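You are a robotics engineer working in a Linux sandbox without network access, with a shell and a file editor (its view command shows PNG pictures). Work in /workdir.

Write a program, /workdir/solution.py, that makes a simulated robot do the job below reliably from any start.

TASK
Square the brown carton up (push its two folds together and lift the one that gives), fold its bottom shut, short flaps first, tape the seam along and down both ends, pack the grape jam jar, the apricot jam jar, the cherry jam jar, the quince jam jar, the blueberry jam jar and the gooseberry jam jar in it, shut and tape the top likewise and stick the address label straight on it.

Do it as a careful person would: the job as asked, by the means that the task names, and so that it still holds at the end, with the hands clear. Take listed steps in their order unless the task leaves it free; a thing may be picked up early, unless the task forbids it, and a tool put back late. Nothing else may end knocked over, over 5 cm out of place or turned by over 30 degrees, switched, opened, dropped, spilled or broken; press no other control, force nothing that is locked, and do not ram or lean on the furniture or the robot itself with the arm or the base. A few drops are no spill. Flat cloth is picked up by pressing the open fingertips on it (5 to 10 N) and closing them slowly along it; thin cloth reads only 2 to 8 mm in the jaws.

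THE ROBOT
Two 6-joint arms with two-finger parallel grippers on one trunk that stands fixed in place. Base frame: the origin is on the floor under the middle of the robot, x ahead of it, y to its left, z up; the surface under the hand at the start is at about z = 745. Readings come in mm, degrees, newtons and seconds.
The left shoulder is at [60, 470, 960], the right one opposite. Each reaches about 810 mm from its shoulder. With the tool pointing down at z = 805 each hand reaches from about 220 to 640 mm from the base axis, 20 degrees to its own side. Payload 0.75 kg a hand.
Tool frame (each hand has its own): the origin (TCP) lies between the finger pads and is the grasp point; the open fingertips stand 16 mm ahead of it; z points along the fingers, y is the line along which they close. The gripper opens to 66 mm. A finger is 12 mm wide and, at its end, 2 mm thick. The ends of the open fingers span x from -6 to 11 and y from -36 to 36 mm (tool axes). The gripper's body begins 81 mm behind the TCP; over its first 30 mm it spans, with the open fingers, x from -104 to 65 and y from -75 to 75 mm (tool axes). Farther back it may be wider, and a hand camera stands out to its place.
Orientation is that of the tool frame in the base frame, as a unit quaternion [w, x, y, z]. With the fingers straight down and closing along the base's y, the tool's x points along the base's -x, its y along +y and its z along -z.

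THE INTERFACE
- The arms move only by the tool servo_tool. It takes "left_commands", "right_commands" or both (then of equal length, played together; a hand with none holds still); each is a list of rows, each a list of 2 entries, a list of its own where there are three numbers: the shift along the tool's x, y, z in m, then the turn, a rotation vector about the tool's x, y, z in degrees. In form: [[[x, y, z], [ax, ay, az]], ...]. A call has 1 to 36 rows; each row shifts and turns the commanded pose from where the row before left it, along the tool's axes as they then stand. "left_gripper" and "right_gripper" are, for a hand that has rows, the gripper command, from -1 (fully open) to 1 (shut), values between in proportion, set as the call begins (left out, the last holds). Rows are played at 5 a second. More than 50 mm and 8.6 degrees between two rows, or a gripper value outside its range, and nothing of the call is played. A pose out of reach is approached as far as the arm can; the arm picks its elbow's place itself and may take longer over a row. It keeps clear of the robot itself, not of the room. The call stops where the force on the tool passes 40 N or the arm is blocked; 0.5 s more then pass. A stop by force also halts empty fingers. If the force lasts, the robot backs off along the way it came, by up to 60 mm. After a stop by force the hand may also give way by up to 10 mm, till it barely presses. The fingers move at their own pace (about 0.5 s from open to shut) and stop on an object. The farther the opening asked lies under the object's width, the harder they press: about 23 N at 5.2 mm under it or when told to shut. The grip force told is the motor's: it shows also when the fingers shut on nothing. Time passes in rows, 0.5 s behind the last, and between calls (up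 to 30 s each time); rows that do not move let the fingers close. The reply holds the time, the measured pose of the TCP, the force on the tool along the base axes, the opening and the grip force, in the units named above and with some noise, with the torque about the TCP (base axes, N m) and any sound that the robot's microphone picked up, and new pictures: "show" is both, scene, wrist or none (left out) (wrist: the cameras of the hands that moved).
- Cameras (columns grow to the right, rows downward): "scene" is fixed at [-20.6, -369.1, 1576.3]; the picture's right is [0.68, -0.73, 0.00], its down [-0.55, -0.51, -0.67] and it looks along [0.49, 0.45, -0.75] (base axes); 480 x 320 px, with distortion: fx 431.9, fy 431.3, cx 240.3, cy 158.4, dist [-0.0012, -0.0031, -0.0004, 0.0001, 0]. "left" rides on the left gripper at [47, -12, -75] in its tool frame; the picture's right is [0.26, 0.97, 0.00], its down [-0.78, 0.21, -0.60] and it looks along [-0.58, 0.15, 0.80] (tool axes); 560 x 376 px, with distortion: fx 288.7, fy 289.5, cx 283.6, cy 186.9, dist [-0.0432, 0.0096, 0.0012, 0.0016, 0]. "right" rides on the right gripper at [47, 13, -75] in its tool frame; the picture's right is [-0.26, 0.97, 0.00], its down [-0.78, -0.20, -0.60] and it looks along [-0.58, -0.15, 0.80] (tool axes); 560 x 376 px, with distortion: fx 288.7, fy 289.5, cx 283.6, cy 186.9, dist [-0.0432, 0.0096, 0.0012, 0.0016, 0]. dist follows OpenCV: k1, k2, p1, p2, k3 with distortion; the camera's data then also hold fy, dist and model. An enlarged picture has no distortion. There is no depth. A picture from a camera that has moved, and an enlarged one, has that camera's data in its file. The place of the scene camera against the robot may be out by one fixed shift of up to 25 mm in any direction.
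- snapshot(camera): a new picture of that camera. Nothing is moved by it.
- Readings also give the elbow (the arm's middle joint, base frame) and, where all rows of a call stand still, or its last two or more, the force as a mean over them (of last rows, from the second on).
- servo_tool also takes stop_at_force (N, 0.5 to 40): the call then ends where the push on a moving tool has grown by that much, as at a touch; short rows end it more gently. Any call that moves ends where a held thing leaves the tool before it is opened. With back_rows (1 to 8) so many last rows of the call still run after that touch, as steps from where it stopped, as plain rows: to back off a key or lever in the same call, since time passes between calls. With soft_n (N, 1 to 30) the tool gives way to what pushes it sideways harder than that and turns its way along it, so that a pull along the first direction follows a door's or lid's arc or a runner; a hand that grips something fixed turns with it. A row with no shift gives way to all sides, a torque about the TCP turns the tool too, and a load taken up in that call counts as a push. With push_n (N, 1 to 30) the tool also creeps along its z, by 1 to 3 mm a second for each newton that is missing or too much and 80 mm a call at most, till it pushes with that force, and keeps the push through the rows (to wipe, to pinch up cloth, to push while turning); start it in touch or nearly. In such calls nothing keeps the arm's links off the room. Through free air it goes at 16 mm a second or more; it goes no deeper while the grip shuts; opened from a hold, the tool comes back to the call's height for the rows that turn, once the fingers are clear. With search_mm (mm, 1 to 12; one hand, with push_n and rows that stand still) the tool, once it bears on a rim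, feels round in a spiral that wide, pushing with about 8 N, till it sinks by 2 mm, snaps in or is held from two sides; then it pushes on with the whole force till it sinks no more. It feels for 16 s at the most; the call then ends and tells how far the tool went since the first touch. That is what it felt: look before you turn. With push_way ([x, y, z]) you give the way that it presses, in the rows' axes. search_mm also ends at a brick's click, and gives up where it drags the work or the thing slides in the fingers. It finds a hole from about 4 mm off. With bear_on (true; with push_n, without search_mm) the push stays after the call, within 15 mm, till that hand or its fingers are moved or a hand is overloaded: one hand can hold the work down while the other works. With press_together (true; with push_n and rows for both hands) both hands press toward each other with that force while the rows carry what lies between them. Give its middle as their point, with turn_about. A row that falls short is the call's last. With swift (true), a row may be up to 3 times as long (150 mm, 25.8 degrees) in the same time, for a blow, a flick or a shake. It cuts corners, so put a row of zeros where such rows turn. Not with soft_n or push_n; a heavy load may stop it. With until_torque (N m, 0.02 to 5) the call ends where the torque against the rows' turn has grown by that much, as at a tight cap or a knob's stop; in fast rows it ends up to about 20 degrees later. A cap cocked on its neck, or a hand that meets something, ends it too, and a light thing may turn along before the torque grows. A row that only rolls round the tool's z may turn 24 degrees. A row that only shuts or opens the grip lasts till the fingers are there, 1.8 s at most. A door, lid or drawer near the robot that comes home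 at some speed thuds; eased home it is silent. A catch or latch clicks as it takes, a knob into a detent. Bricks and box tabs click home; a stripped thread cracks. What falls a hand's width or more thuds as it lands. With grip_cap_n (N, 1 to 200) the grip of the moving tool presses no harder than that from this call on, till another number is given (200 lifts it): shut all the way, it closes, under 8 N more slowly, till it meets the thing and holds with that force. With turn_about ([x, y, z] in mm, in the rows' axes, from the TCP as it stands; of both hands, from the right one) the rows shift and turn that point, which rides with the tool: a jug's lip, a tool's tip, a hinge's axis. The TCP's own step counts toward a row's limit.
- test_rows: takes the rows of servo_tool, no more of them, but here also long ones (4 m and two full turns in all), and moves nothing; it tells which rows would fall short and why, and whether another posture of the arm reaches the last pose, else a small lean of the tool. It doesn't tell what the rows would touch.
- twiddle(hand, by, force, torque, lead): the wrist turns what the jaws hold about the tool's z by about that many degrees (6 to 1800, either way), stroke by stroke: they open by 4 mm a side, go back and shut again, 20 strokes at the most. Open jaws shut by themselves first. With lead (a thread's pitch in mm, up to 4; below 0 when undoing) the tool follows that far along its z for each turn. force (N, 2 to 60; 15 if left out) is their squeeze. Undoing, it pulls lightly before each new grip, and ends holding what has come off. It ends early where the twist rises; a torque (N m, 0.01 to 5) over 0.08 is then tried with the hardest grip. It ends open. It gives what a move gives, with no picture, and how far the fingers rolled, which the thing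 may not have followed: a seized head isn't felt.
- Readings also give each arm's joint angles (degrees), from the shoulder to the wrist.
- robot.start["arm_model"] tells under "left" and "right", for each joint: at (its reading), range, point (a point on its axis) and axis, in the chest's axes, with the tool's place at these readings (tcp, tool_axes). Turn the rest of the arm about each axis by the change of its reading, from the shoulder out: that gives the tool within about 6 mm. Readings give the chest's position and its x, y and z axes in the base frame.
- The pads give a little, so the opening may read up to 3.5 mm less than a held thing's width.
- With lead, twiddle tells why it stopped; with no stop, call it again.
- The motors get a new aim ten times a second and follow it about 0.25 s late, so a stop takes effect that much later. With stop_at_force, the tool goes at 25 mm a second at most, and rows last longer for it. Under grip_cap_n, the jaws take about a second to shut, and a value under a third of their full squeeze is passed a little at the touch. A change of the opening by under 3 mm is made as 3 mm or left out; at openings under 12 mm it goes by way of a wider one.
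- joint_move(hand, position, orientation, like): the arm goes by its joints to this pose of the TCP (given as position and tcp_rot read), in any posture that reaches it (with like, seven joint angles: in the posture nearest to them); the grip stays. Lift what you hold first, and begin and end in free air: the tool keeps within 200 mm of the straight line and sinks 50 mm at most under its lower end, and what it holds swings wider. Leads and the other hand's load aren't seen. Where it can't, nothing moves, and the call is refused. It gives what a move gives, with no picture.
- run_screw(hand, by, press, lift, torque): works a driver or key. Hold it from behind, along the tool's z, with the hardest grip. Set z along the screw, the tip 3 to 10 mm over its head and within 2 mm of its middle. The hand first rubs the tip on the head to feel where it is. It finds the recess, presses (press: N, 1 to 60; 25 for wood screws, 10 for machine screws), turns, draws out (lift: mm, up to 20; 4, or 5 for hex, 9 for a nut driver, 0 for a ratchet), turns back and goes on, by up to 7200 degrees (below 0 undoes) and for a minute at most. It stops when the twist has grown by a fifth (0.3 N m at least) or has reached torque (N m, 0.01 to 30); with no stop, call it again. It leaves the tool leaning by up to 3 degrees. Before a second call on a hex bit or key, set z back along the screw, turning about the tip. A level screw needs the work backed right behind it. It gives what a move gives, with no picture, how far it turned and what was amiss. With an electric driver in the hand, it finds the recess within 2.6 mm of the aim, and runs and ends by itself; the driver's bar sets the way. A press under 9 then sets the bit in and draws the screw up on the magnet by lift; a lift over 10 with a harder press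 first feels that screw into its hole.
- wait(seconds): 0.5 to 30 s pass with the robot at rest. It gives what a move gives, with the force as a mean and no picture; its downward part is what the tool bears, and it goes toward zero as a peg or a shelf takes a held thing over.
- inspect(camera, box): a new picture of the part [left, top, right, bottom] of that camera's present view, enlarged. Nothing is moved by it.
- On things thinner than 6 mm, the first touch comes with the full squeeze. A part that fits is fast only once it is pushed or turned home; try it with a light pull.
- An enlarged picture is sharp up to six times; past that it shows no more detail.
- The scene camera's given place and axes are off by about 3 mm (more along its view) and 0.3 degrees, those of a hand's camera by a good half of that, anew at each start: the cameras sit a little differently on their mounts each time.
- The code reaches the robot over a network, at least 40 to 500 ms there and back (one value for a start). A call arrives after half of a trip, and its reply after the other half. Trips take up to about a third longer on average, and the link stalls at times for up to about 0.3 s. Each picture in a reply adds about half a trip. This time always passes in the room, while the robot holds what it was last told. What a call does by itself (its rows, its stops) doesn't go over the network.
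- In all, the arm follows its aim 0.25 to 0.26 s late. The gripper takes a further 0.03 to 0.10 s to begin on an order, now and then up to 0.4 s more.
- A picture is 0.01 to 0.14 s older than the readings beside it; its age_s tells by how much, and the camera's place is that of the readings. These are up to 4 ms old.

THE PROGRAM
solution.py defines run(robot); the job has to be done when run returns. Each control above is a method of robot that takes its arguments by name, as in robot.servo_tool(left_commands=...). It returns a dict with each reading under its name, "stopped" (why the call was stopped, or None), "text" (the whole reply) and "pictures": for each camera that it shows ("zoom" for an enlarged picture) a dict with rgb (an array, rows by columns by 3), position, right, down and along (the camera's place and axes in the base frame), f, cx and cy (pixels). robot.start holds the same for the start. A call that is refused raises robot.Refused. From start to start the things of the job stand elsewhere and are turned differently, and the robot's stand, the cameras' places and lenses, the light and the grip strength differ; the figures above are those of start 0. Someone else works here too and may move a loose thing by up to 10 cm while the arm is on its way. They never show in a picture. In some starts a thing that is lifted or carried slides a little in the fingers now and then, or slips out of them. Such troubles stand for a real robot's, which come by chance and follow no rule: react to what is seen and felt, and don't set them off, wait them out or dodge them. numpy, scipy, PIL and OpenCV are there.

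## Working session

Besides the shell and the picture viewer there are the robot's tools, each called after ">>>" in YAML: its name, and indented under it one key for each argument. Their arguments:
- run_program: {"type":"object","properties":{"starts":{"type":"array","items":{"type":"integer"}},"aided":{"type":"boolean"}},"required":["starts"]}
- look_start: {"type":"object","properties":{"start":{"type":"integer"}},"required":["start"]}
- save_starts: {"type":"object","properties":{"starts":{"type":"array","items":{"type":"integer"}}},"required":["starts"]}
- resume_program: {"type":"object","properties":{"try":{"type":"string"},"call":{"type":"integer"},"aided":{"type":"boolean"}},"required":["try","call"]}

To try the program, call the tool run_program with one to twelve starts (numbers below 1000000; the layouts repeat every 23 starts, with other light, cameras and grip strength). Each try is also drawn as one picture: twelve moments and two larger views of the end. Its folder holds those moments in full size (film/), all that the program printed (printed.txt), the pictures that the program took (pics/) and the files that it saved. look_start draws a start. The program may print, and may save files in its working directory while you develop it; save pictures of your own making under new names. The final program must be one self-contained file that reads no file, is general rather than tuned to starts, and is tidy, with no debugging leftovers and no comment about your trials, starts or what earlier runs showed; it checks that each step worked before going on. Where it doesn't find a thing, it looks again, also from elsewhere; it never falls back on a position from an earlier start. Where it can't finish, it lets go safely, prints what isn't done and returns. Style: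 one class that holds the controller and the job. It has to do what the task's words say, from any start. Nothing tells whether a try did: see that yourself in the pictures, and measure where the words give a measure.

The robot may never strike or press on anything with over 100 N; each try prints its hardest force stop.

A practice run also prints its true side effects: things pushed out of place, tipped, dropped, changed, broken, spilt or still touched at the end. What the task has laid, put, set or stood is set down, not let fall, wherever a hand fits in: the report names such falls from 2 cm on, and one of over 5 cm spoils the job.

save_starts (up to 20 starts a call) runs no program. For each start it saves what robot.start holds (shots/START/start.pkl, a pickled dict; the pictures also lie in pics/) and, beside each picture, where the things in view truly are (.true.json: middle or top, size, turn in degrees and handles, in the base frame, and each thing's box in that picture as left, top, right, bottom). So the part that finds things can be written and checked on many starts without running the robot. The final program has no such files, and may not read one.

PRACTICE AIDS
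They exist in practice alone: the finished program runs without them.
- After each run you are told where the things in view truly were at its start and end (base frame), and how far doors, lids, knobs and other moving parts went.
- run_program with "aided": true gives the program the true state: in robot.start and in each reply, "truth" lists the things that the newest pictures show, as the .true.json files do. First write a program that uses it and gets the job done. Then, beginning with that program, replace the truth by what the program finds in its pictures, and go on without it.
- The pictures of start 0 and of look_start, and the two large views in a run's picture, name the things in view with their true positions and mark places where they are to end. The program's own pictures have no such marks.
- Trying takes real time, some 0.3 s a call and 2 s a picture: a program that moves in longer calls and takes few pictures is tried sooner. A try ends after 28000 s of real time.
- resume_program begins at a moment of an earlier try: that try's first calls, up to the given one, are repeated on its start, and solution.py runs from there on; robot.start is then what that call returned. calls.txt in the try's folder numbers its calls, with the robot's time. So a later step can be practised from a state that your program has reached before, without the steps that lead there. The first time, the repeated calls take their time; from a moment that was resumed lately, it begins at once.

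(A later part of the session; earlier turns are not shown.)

```bash
cd /workdir && cat core.py
```

```text
"""Set up a flat carton, pack six jam jars in it, tape it shut and label it."""
import itertools

import cv2
import numpy as np
from scipy.optimize import least_squares
from scipy.spatial.transform import Rotation

HANDS = ("left", "right")
EX, EY, EZ = np.eye(3)
TABLE = 745.0

# The arm: its six joints leave out the third reading, which never moves.
SIDE = {"left": -1, "right": 1}
SHOULDER = {"left": np.array([60, 470, 960.0]), "right": np.array([60, -470, 960.0])}
LIMITS = np.array([[-175, 175], [-104, 70], [2, 178], [-175, 175], [-105, 126], [-175, 175.0]])
UPPER_ARM, FOREARM, HAND, ELBOW_BEND = 305.94, 300.0, 199.7, 11.31
FRICTION = np.array([0.245, 0.19, 0.41, 0.09, 0.09, 0.26])
FRICTION_OF_LOAD = np.array([0, 0.37, 0, 0, 0, 0])
SOFTNESS = np.array([0.65, 0.169, 0.144, 0.58, 0.412, 0.93])
LEVERS = np.array([8, 8, 6, 3, 3.5, 0.8])
TIP = np.array([3, 0, 16.0])
NO_LOAD = 0.0, np.zeros(3)

# The carton's half sizes outside, and its board.
LONG, SHORT, HIGH, BOARD = 103.5, 73.5, 48.5, 3.5


def vec(*a):
    return np.array(a, float)


def unit(v):
    return np.asarray(v, float) / np.linalg.norm(v)


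def rot(axis, degrees):
    return cv2.Rodrigues(np.asarray(axis, float) * np.radians(degrees))[0]


def rotvec(R):
    return Rotation.from_matrix(R).as_rotvec(degrees=True)


def cos(degrees):
    return np.cos(np.radians(degrees))


def sin(degrees):
    return np.sin(np.radians(degrees))


def wrap(degrees):
    return (degrees + 180) % 360 - 180


def frame(z, x=None, y=None):
    """Axes with the given z, and x or y as near as may be to the one given."""
    z = unit(z)
    if x is None:
        x = np.cross(y, z)
    x = unit(x - z * (z @ x))
    return np.c_[x, np.cross(z, x), z]


def down(yaw=0.0, pitch=0.0, roll=0.0):
    """Tool axes with the fingers down; a negative pitch leans them toward the yaw's way."""
    return rot(EZ, yaw) @ rot(EY, pitch) @ rot(EX, roll) @ np.diag([-1.0, 1, -1])


def chain(hand, q):
    """Elbow, wrist, tool axes and joint axes at these joint angles."""
    s = SIDE[hand]
    R1 = rot(EZ, s * q[0])
    R3 = R1 @ rot(EY, q[1] + q[2])
    R4 = R3 @ rot(EZ, s * q[3])
    R = R4 @ rot(EY, q[4]) @ rot(EZ, s * q[5])
    elbow = SHOULDER[hand] + R1 @ rot(EY, q[1] + ELBOW_BEND) @ EZ * UPPER_ARM
    axes = np.array([s * EZ, R1[:, 1], R1[:, 1], s * R3[:, 2], R4[:, 1], s * R[:, 2]])
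    return elbow, elbow + R3[:, 2] * FOREARM, R, axes


def fk(hand, q):
    _, wrist, R, _ = chain(hand, q)
    return wrist + R[:, 2] * HAND, R


def ik(hand, p, R, near=None, flip=0):
    """Joint angles for a pose: those nearest to `near`, else with the given wrist flip."""
    s = SIDE[hand]
    w = p - R[:, 2] * HAND - SHOULDER[hand]
    d = np.linalg.norm(w)
    if not 60 < d < UPPER_ARM + FOREARM - 1:
        return None
    q1 = np.degrees(np.arctan2(w[1], w[0]))
    lift = np.degrees(np.arccos((UPPER_ARM**2 + d * d - FOREARM**2) / (2 * UPPER_ARM * d)))
    bend = np.degrees(np.arccos((UPPER_ARM**2 + FOREARM**2 - d * d) / (2 * UPPER_ARM * FOREARM)))
    q2 = np.degrees(np.arctan2(np.hypot(w[0], w[1]), w[2])) - lift - ELBOW_BEND
    q3 = 180 - bend + ELBOW_BEND
    M = (rot(EZ, q1) @ rot(EY, q2 + q3)).T @ R
    q4, q6 = np.degrees([np.arctan2(M[1, 2], M[0, 2]), np.arctan2(M[2, 1], -M[2, 0])])
    q5 = np.degrees(np.arccos(np.clip(M[2, 2], -1, 1)))
    both = [vec(s * q1, q2, q3, s * q4, q5, s * q6),
            vec(s * q1, q2, q3, s * wrap(q4 + 180), -q5, s * wrap(q6 + 180))]
    if near is None:
        return both[flip]
    return min((near + wrap(q - near) for q in both), key=lambda q: abs(q - near).sum())


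def margin(q):
    """Degrees left to the nearest joint limit."""
    return -999.0 if q is None else min((q - LIMITS[:, 0]).min(), (LIMITS[:, 1] - q).min())


def sag(hand, q, load, push):
    """Degrees by which each joint gives way to gravity and to the tool's push.

    The load is a mass and its place in the tool; the push is a force in the base frame and its place in the tool.
    """
    elbow, wrist, R, axes = chain(hand, q)
    shoulder, weight = SHOULDER[hand], -9.81 * EZ
    forces = [((shoulder + elbow) / 2, 0.55 * weight), ((elbow + wrist) / 2, 0.78 * weight),
              (wrist + R @ vec(-9, 0, 95), 0.87 * weight), (wrist + R @ (load[1] + HAND * EZ), load[0] * weight),
              (wrist + R @ (push[3:] + HAND * EZ), -push[:3])]
    places, forces = np.array(forces).transpose(1, 0, 2)
    pivots = zip([shoulder] * 2 + [elbow] + [wrist] * 3, (0, 0, 1, 2, 2, 2), axes)
    return SOFTNESS * [np.cross(places[k:] - pivot, forces[k:]).sum(0) @ axis for pivot, k, axis in pivots] / 1000


def carton_boxes(middle, axes, bottom=70.0, top=70.0):
    """The carton with its flaps standing out by so much; its x is the long way and its z goes to the top."""
    return [block((-LONG, -SHORT, -HIGH - bottom), (LONG, SHORT, HIGH + top), middle, axes)]


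def block(low, high, place=(0, 0, 0), axes=np.eye(3)):
    """A box from corner to corner in the given frame, as its middle, axes and half sizes."""
    low, high = vec(*low), vec(*high)
    return place + axes @ (low + high) / 2, axes, abs(high - low) / 2


def skin(box, spacing=15.0):
    """Points all over the faces of a box."""
    middle, axes, half = box
    grid = np.stack(np.meshgrid(*[np.linspace(-1, 1, 2 + int(2 * h / spacing)) for h in half]), -1).reshape(-1, 3)
    return middle + (grid[abs(grid).max(1) == 1] * half) @ axes.T


def gaps(points, boxes):
    """Each point's distance from the nearest box; negative inside one."""
    out = np.full(len(points), 999.0)
    for middle, axes, half in boxes:
        d = abs((points - middle) @ axes) - half
        out = np.minimum(out, np.sqrt((np.maximum(d, 0) ** 2).sum(1)) + np.minimum(d.max(1), 0))
    return out


# The gripper's body in the tool frame: rail, hand camera, depth camera and motor.
BODY = [block((-22, -75, -108), (22, 75, -81)), block((20, -28, -104), (65, 28, -76)),
        block((-104, -23, -147), (-40, 23, -103)), block((-42, -32, -200), (28, 32, -108))]
BODY_SKIN = np.concatenate([skin(box, 22) for box in BODY])
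PLATFORM = block((-300, -700, 770), (188, 700, 845))


def finger_skin(width, start=0.0):
    """Points on the edges of both tapered fingers, from `start` mm behind their tips."""
    t = np.linspace(start, 90, 7)
    x, inner, outer = np.minimum(6 + 0.33 * t, 30), 0.09 * t, np.minimum(2 + 0.42 * t, 24)
    return np.concatenate([np.c_[TIP[0] + a * x, b * (width / 2 + y), TIP[2] - t]
                           for a in (-1, 1) for b in (-1, 1) for y in (inner, outer)])


def arm_shape(hand, q, width=66.0, start=0.0):
    """Points and radii that cover the gripper and the forearm."""
    elbow, wrist, R, _ = chain(hand, q)
    tool = wrist + (np.r_[BODY_SKIN, finger_skin(width, start)] + HAND * EZ) @ R.T
    links = np.linspace(wrist, elbow, 9)
    return np.r_[tool, links], np.r_[np.zeros(len(tool)), np.full(len(links), 42.0)]


def clearance(hand, q, boxes, width=66.0, start=0.0):
    points, radii = arm_shape(hand, q, width, start)
    return (gaps(points, boxes) - radii).min()


def follow(hand, poses, q):
    """Joint angles along the poses, going on from q; None if one is out of reach."""
    out = []
    for p, R in poses:
        q = ik(hand, p, R, q)
        if q is None:
            return None
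        out.append(q)
    return np.array(out)


def ease(hand, poses, boxes=(), width=66.0, start=0.0, q=None):
    """How well a path suits the arm (below 0: not at all), and its joint angles in the best posture."""
    best = -999.0, None
    for first in [q] if q is not None else [ik(hand, *poses[0], flip=f) for f in (0, 1)]:
        angles = None if first is None else follow(hand, poses, first)
        if angles is not None:
            value = min(2 * ((angles - LIMITS[:, 0]).min() - 6), 2 * ((LIMITS[:, 1] - angles).min() - 6),
                        2 * (abs(angles[:, 4]).min() - 10), 2 * (angles[:, 2].min() - 28))
            if value > best[0]:
                best = value, angles
    if best[0] > -20 and len(boxes):
        best = min([best[0]] + [clearance(hand, q, boxes, width, start) - 4 for q in best[1]]), best[1]
    return best


def arms_apart(q):
    """Least distance between the two arms at these joint angles."""
    elbow, wrist, R, _ = chain("left", q["left"])
    p = wrist + HAND * R[:, 2]
    boxes = [(p + R @ middle, R, half) for middle, _, half in BODY]
    boxes += [block((-20, -45, -81), (20, 45, -20), p, R),
              block((-40, -40, -30), (40, 40, FOREARM), wrist, frame(elbow - wrist, x=EZ + 0.01))]
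    return clearance("right", q["right"], boxes)


def project(view, points):
    """Pixels of base-frame points in a view; points behind the camera land far outside."""
    X = (np.asarray(points, float) - view["C"]) @ view["R"]
    z = np.maximum(X[..., 2], 1e-3)
    x, y = np.clip(X[..., 0] / z, -2, 2), np.clip(X[..., 1] / z, -2, 2)
    k1, k2, p1, p2, _ = view["dist"]
    r2 = x * x + y * y
    g = 1 + k1 * r2 + k2 * r2 * r2
    return np.stack([view["cx"] + view["f"] * (x * g + 2 * p1 * x * y + p2 * (r2 + 2 * x * x)),
                     view["cy"] + view["fy"] * (y * g + p1 * (r2 + 2 * y * y) + 2 * p2 * x * y)], -1)


def sample(image, pixels, nearest=False):
    """The image's values at an array of pixels; zero outside."""
    u = np.asarray(pixels, np.float32)
    flat = u if u.ndim == 3 else u.reshape(1, -1, 2)
    out = cv2.remap(image, flat[..., 0], flat[..., 1], cv2.INTER_NEAREST if nearest else cv2.INTER_LINEAR)
    return out.reshape(u.shape[:-1] + image.shape[2:])


class Packer:
    """The controller of both arms, the camera work and the job."""

    def __init__(self, robot):
        self.robot = robot
        self.last = robot.start
        self.offset = {h: np.zeros(6) for h in HANDS}
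        self.mount = {h: np.zeros(6) for h in HANDS}
        self.load = {h: NO_LOAD for h in HANDS}
        self.held = {h: () for h in HANDS}
        self.command, self.q, self.slack, self.push = {}, {}, {}, {}
        for hand in HANDS:
            self.resync(hand)

    # ------------------------------------------------------------------ arm control

    def call(self, tool, **arguments):
        reply = getattr(self.robot, tool)(**arguments)
        if "left_position" in reply:
            self.last = reply
        return reply

    def read_joints(self, hand):
        return np.delete(np.array(self.last[hand + "_joint angles"], float), 2)

    def read_pose(self, hand):
        w, x, y, z = self.last[hand + "_tcp_rot"]
        return vec(*self.last[hand + "_position"]), Rotation.from_quat([x, y, z, w]).as_matrix()

    def measured(self, hand):
        """Where the tool truly is."""
        return fk(hand, self.read_joints(hand) + self.offset[hand])

    def aim(self, hand):
        """Where the tool was last meant to be."""
        return fk(hand, self.q[hand])

    def resync(self, hand):
        """Take the present pose as the commanded one, as the robot does after a stop."""
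        self.command[hand] = self.read_pose(hand)
        self.q[hand] = self.read_joints(hand) + self.offset[hand]
        self.slack[hand], self.push[hand] = np.zeros(6), np.r_[0, 0, 0, TIP]

    def motor_pose(self, hand, q, slack):
        """The pose to command so that the soft joints come to q against gravity, friction and the push."""
        give = sag(hand, q, self.load[hand], self.push[hand])
        return fk(hand, q - give + (FRICTION + FRICTION_OF_LOAD * abs(give)) * slack - self.offset[hand])

    def line(self, start, waypoints, step=30.0, turn=6.0, about=(0, 0, 0)):
        """Poses along straight legs, on which the tool point `about` moves evenly."""
        (p0, R0), poses = start, []
        for p, R in waypoints:
            R = R0 if R is None else R
            v, a, b = rotvec(R0.T @ R), p0 + R0 @ about, p + R @ about
            n = int(np.ceil(max(1, np.linalg.norm(p - p0) / step, np.linalg.norm(v) / turn)))
            for t in np.arange(1, n + 1) / n:
                Rt = R0 @ rot(v, t)
                poses.append((a + (b - a) * t - Rt @ about, Rt))
            p0, R0 = p, R
        return poses

    def track(self, hand, poses, q):
        """Joint angles along the poses, going on from q; None if one is out of reach."""
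        out = []
        for p, R in poses:
            q = ik(hand, p, R, q)
            if q is None or margin(q - self.offset[hand]) < 1.5:
                return None
            out.append(q)
        return out

    def play(self, paths, grips=None, pushes=None, rest=2, show="none", **options):
        """Move the hands through their lists of poses together, and let them come to rest.

        On the way each hand's push goes over to the one given: a force and, if not the fingertips, its place.
        """
        count = max(len(poses) for poses in paths.values())
        plans = {}
        for hand, poses in paths.items():
            angles = self.track(hand, poses, self.q[hand])
            if angles is None:
                raise RuntimeError(f"the {hand} hand can't reach its place")
            angles = [self.q[hand]] + angles
            angles += angles[-1:] * (count + rest - len(poses))
            slack, plans[hand], old = self.slack[hand], [], self.push[hand]
            new = np.r_[(pushes or {}).get(hand, old), TIP][:6]
            for k, (before, q) in enumerate(zip(angles, angles[1:])):
                slack = np.clip(slack + (q - before) / 0.15, -1, 1)
                plans[hand].append((q, slack, old + (new - old) * min(1, (k + 1) / count)))
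            if rest:
                plans[hand].append((angles[-1], np.zeros(6), new))
        total = len(plans[hand])
        for first in range(0, total, 36):
            arguments = dict(options, show=show if first + 36 >= total else "none")
            for hand, plan in plans.items():
                rows = []
                for self.q[hand], self.slack[hand], self.push[hand] in plan[first:first + 36]:
                    (p0, R0), (p, R) = self.command[hand], self.motor_pose(hand, self.q[hand], self.slack[hand])
                    rows.append([(R0.T @ (p - p0) / 1000).tolist(), rotvec(R0.T @ R).tolist()])
                    self.command[hand] = p, R
                arguments[hand + "_commands"] = rows
                if grips and hand in grips:
                    arguments[hand + "_gripper"] = float(1 - np.clip(grips[hand], 0, 66) / 33)
            reply = self.call("servo_tool", **arguments)
            short = [hand for hand in paths if f"{hand} hand out of reach" in reply["text"]]
            if reply["stopped"] or short:
                for hand in paths if reply["stopped"] else short:
                    self.resync(hand)
                break
        return reply

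    def move(self, hand, *waypoints, step=30.0, turn=6.0, about=(0, 0, 0), grip=None, **options):
        poses = self.line(self.aim(hand), waypoints, step, turn, about)
        return self.play({hand: poses}, None if grip is None else {hand: grip}, **options)

    def shift(self, hand, by, **options):
        return self.move(hand, (self.aim(hand)[0] + by, None), **options)

    def grip(self, hand, width, **options):
        self.play({hand: [self.aim(hand)] * 2}, {hand: width}, **options)
        return self.last[hand + "_gripper_width"]

    def settle(self, hand, within=1.2):
        """In free air, close up on the aim."""
        for _ in range(5):
            if np.linalg.norm(self.measured(hand)[0] - self.aim(hand)[0]) < within:
                return
            error = self.q[hand] - self.read_joints(hand) - self.offset[hand]
            self.slack[hand] = np.sign(error) * (abs(error) * LEVERS > within / 4)
            self.play({hand: [self.aim(hand)]})

    def swing(self, hand, q):
        """Go straight to these joint angles, by the joints."""
        self.push[hand] = np.r_[0, 0, 0, TIP]
        position, axes = self.motor_pose(hand, q, 0)
        x, y, z, w = Rotation.from_matrix(axes).as_quat().tolist()
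        reply = self.call("joint_move", hand=hand, position=position.tolist(), orientation=[w, x, y, z],
                          like=np.insert(q - self.offset[hand], 2, 0).tolist())
        self.command[hand], self.q[hand], self.slack[hand] = (position, axes), q, np.zeros(6)
        if reply["stopped"]:
            self.resync(hand)
        return reply

    def room(self, hand, q, boxes):
        """Distance of the arm and its load from the boxes and from the other arm."""
        room = min(clearance(hand, q, boxes), arms_apart({**self.q, hand: q}))
        if len(self.held[hand]):
            p, R = fk(hand, q)
            room = min(room, gaps(p + self.held[hand] @ R.T, boxes).min())
        return room

    def route(self, hand, goal):
        """Joint angles by way of which the arm gets to the goal through free air."""
        start, boxes = self.q[hand], self.obstacles()
        ends = [(q, self.room(hand, q, boxes)) for q in (start, goal)]

        def free(a, b):
            for q in np.linspace(a, b, 3 + int(abs(b - a).max() / 4))[1:-1]:
                need = min([30] + [room - 3 + 0.5 * abs(q - end).max() for end, room in ends])
                if self.room(hand, q, boxes) < need:
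                    return False
            return True

        def exits(q):
            p, R = fk(hand, q)
            ways = [ik(hand, p + up * EZ - back * R[:, 2], R, q) for up, back in ((70, 0), (50, 50), (150, 0), (130, 80))]
            return [[]] + [[way] for way in ways if margin(way) > 6 and free(q, way)]

        random = np.random.default_rng(0)
        pairs = sorted(itertools.product(exits(start), exits(goal)), key=lambda pair: len(pair[0] + pair[1]))
        for attempt in range(len(pairs) + 400):
            out, back = pairs[attempt % len(pairs)]
            between = []
            if attempt >= len(pairs):
                share = random.random(6) if attempt % 2 else random.random()
                q = start + (goal - start) * share + random.normal([0, -15, -10, 0, 0, 0], [15, 15, 15, 20, 20, 20])
                if margin(q) < 8 or abs(q[4]) < 12 or q[2] < 30:
                    continue
                between = [q]
            legs = (out or [start]) + between + (back or [goal])
            if all(free(a, b) for a, b in zip(legs, legs[1:])):
                return out + between + back + [goal]
        raise RuntimeError(f"the {hand} arm finds no free way")

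    def travel(self, hand, goal):
        """Go through free air to these joint angles; a leg that is refused is halved."""
        legs = self.route(hand, goal)
        while legs:
            try:
                self.swing(hand, legs[0])
                legs.pop(0)
            except self.robot.Refused:
                if abs(legs[0] - self.q[hand]).max() < 8:
                    raise RuntimeError(f"the {hand} arm finds no free way") from None
                legs.insert(0, (legs[0] + self.q[hand]) / 2)

    def go(self, hand, *poses):
        """Travel to the first pose, in the posture that suits all of them best."""
        value, angles = ease(hand, self.line(poses[0], poses))
        if value < -10:
            raise RuntimeError(f"the {hand} hand can't reach its place")
        self.travel(hand, angles[0])

    # ------------------------------------------------------------------ cameras

    def view(self, picture, hand=None):
        """A picture with its camera's data; a hand's camera is put where it truly is."""
        axes = np.array([picture["right"], picture["down"], picture["along"]], float).T
        view = {"rgb": picture["rgb"], "hand": hand, "f": picture["f"], "fy": picture.get("fy", picture["f"]),
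                "cx": picture["cx"], "cy": picture["cy"], "dist": picture.get("dist", (0,) * 5),
                "C": vec(*picture["position"]), "R": Rotation.from_matrix(axes).as_matrix()}
        if hand:
            p, R = self.read_pose(hand)
            view["q"] = ik(hand, p, R, self.read_joints(hand))
            view["in_tool"] = (view["C"] - p) @ R, R.T @ view["R"]
            view["clear"] = self.clear_of_fingers(view["rgb"])
            view["C"], view["R"] = self.camera_pose(view, self.offset[hand], self.mount[hand])
        return view

    def camera_pose(self, view, offset, mount):
        p, R = fk(view["hand"], view["q"] + offset)
        place, axes = view["in_tool"]
        return p + R @ (place + mount[:3]), R @ rot(mount[3:], 1) @ axes

    def clear_of_fingers(self, rgb):
        """Mask of a hand's picture without the large black shapes at its lower rim."""
        level = cv2.GaussianBlur(rgb.max(2), (0, 0), 1.5)
        dark = (level < 0.27 * np.percentile(level, 85)).astype(np.uint8)
        dark = cv2.morphologyEx(dark, cv2.MORPH_OPEN, np.ones((5, 5)))
        _, parts = cv2.connectedComponents(dark)
        rim = np.r_[parts[-1], parts[110:, 0], parts[110:, -1]]
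        fingers = np.isin(parts, rim[rim > 0]).astype(np.uint8)
        return cv2.erode(1 - fingers, np.ones((7, 7)), borderValue=0)

    # ------------------------------------------------------------------ survey and calibration

    def survey(self):
        """Pictures of the whole table from both hands, in varied postures."""
        stations = [(330, 440, 1090, 0, 0), (470, 480, 1090, -45, 8), (400, 400, 1100, -100, 5),
                    (300, 330, 1060, -10, -12), (400, 260, 1080, 35, 12), (330, 190, 1050, 95, 0),
                    (370, 170, 1010, 125, 12), (300, 230, 1090, 60, -10)]
        views = [self.view(self.robot.start["pictures"][h], h) for h in HANDS]
        for k, (x, y, z, yaw, pitch) in enumerate(stations):
            paths = {}
            for hand, s in SIDE.items():
                pose = vec(x, -s * y, z), down(s * yaw, pitch)
                paths[hand] = self.line(self.aim(hand), [pose], 36, 6.5)
            reply = self.play(paths, {h: 66 for h in HANDS}, show="wrist")
            views += [self.view(reply["pictures"][h], h) for h in HANDS]
        return views

    def table_features(self, view):
        """SIFT features of the view laid flat on the table: places, rays and descriptors."""
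        cell, height = 1.25, TABLE + 5
        x, y = np.meshgrid(np.arange(170, 900, cell), np.arange(-750, 750, cell))
        plane = np.stack([x, y, np.full_like(x, height)], -1)
        pixels = project(view, plane)
        flat = sample(cv2.cvtColor(view["rgb"], cv2.COLOR_RGB2GRAY), pixels)
        mask = sample(cv2.erode(view["clear"], np.ones((7, 7))), pixels, nearest=True)
        mask[np.linalg.norm(plane - view["C"], axis=-1) > 2.0 * (view["C"][2] - TABLE)] = 0
        sift = cv2.SIFT_create(contrastThreshold=0.01, edgeThreshold=12)
        keys = {(round(k.pt[0]), round(k.pt[1])): k for k in sift.detect(flat, mask) if k.size > 3}
        for key in keys.values():
            key.angle = 0
        keys, descriptors = sift.compute(flat, list(keys.values()))
        if len(keys) < 10:
            return None
        places = np.array([[170 + k.pt[0] * cell, -750 + k.pt[1] * cell, height] for k in keys])
        return places, (places - view["C"]) @ view["R"], np.sqrt(descriptors / descriptors.sum(1, keepdims=True))

    def match_features(self, one, other):
        distance = np.sqrt(np.maximum(2 - 2 * one[2] @ other[2].T, 0))
        distance[np.linalg.norm(one[0][:, None] - other[0], axis=2) > 95] = 2
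        best, two = distance.argmin(1), np.partition(distance, 1, axis=1)
        mutual = distance.argmin(0)[best] == np.arange(len(best))
        i = np.flatnonzero(mutual & (two[:, 0] < np.minimum(0.85 * two[:, 1], 0.55)))
        if len(i) >= 10:
            _, inliers = cv2.findHomography(one[0][i, :2], other[0][best[i], :2], cv2.RANSAC, 2.5)
            if inliers is not None and inliers.sum() >= 10:
                i = i[inliers[:, 0] > 0][:80]
                return one[1][i], other[1][best[i]]
        return None

    def calibrate(self, views):
        """Find the joints' zero errors and the cameras' seats that make all views agree on the table."""
        features = [self.table_features(v) for v in views]
        pairs, rays = [], []
        for a in range(len(views)):
            for b in range(a):
                found = features[a] and features[b] and self.match_features(features[a], features[b])
                if found:
                    pairs += [(a, b)] * len(found[0])
                    rays.append(np.stack(found, 1))
        if len(pairs) < 200:
            return False
        pairs, rays = np.array(pairs), np.concatenate(rays)
        spread = np.tile([1.5, 0.4, 0.4, 3, 3, 3, 1.7, 1.7, 1.7, 0.17, 0.17, 0.17], 2)

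        def misfit(x):
            x = dict(zip(HANDS, x.reshape(2, 2, 6)))
            C, R = (np.array(a)[pairs] for a in zip(*[self.camera_pose(v, *x[v["hand"]]) for v in views]))
            ways = np.einsum("nkij,nkj->nki", R, rays)
            ways /= -ways[..., 2:]
            gap, parallax = (a[:, 0, :2] - a[:, 1, :2] for a in (C + ways * (C[..., 2:] - TABLE), ways))
            size = np.linalg.norm(parallax, axis=1) + 1e-6
            across = (gap[:, 0] * parallax[:, 1] - gap[:, 1] * parallax[:, 0]) / size
            along = (gap * parallax).sum(1) / size
            on_carton = along - 11.5 * size
            return np.r_[across, np.where(abs(on_carton) < 0.5 * abs(along), on_carton, along)]

        x = np.ravel([(self.offset[h], self.mount[h]) for h in HANDS])
        for scale in (30, 15, 8, 4, 2, 1.5, 1, 1, 0.8, 0.8, 0.8, 0.8):
            r = misfit(x)
            J = np.array([misfit(x + d) - r for d in np.eye(24) * 1e-3]).T.clip(-0.05, 0.05) / 1e-3
            weight = 0.1 / (scale**2 + r * r)
            x = x - np.linalg.solve(J.T @ (J * weight[:, None]) + np.diag(spread**-2), J.T @ (weight * r) + x / spread**2)
        for hand, (offset, mount) in zip(HANDS, x.reshape(2, 2, 6)):
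            self.q[hand] = self.q[hand] + offset - self.offset[hand]
            self.offset[hand], self.mount[hand] = offset, mount
        for view in views:
            view["C"], view["R"] = self.camera_pose(view, self.offset[view["hand"]], self.mount[view["hand"]])
        self.note("calibrated", len(pairs), np.median(abs(misfit(x))), x.reshape(2, 12).round(2).tolist())
        return np.median(abs(misfit(x))) < 1.2

    def note(self, *words):
        pass
```

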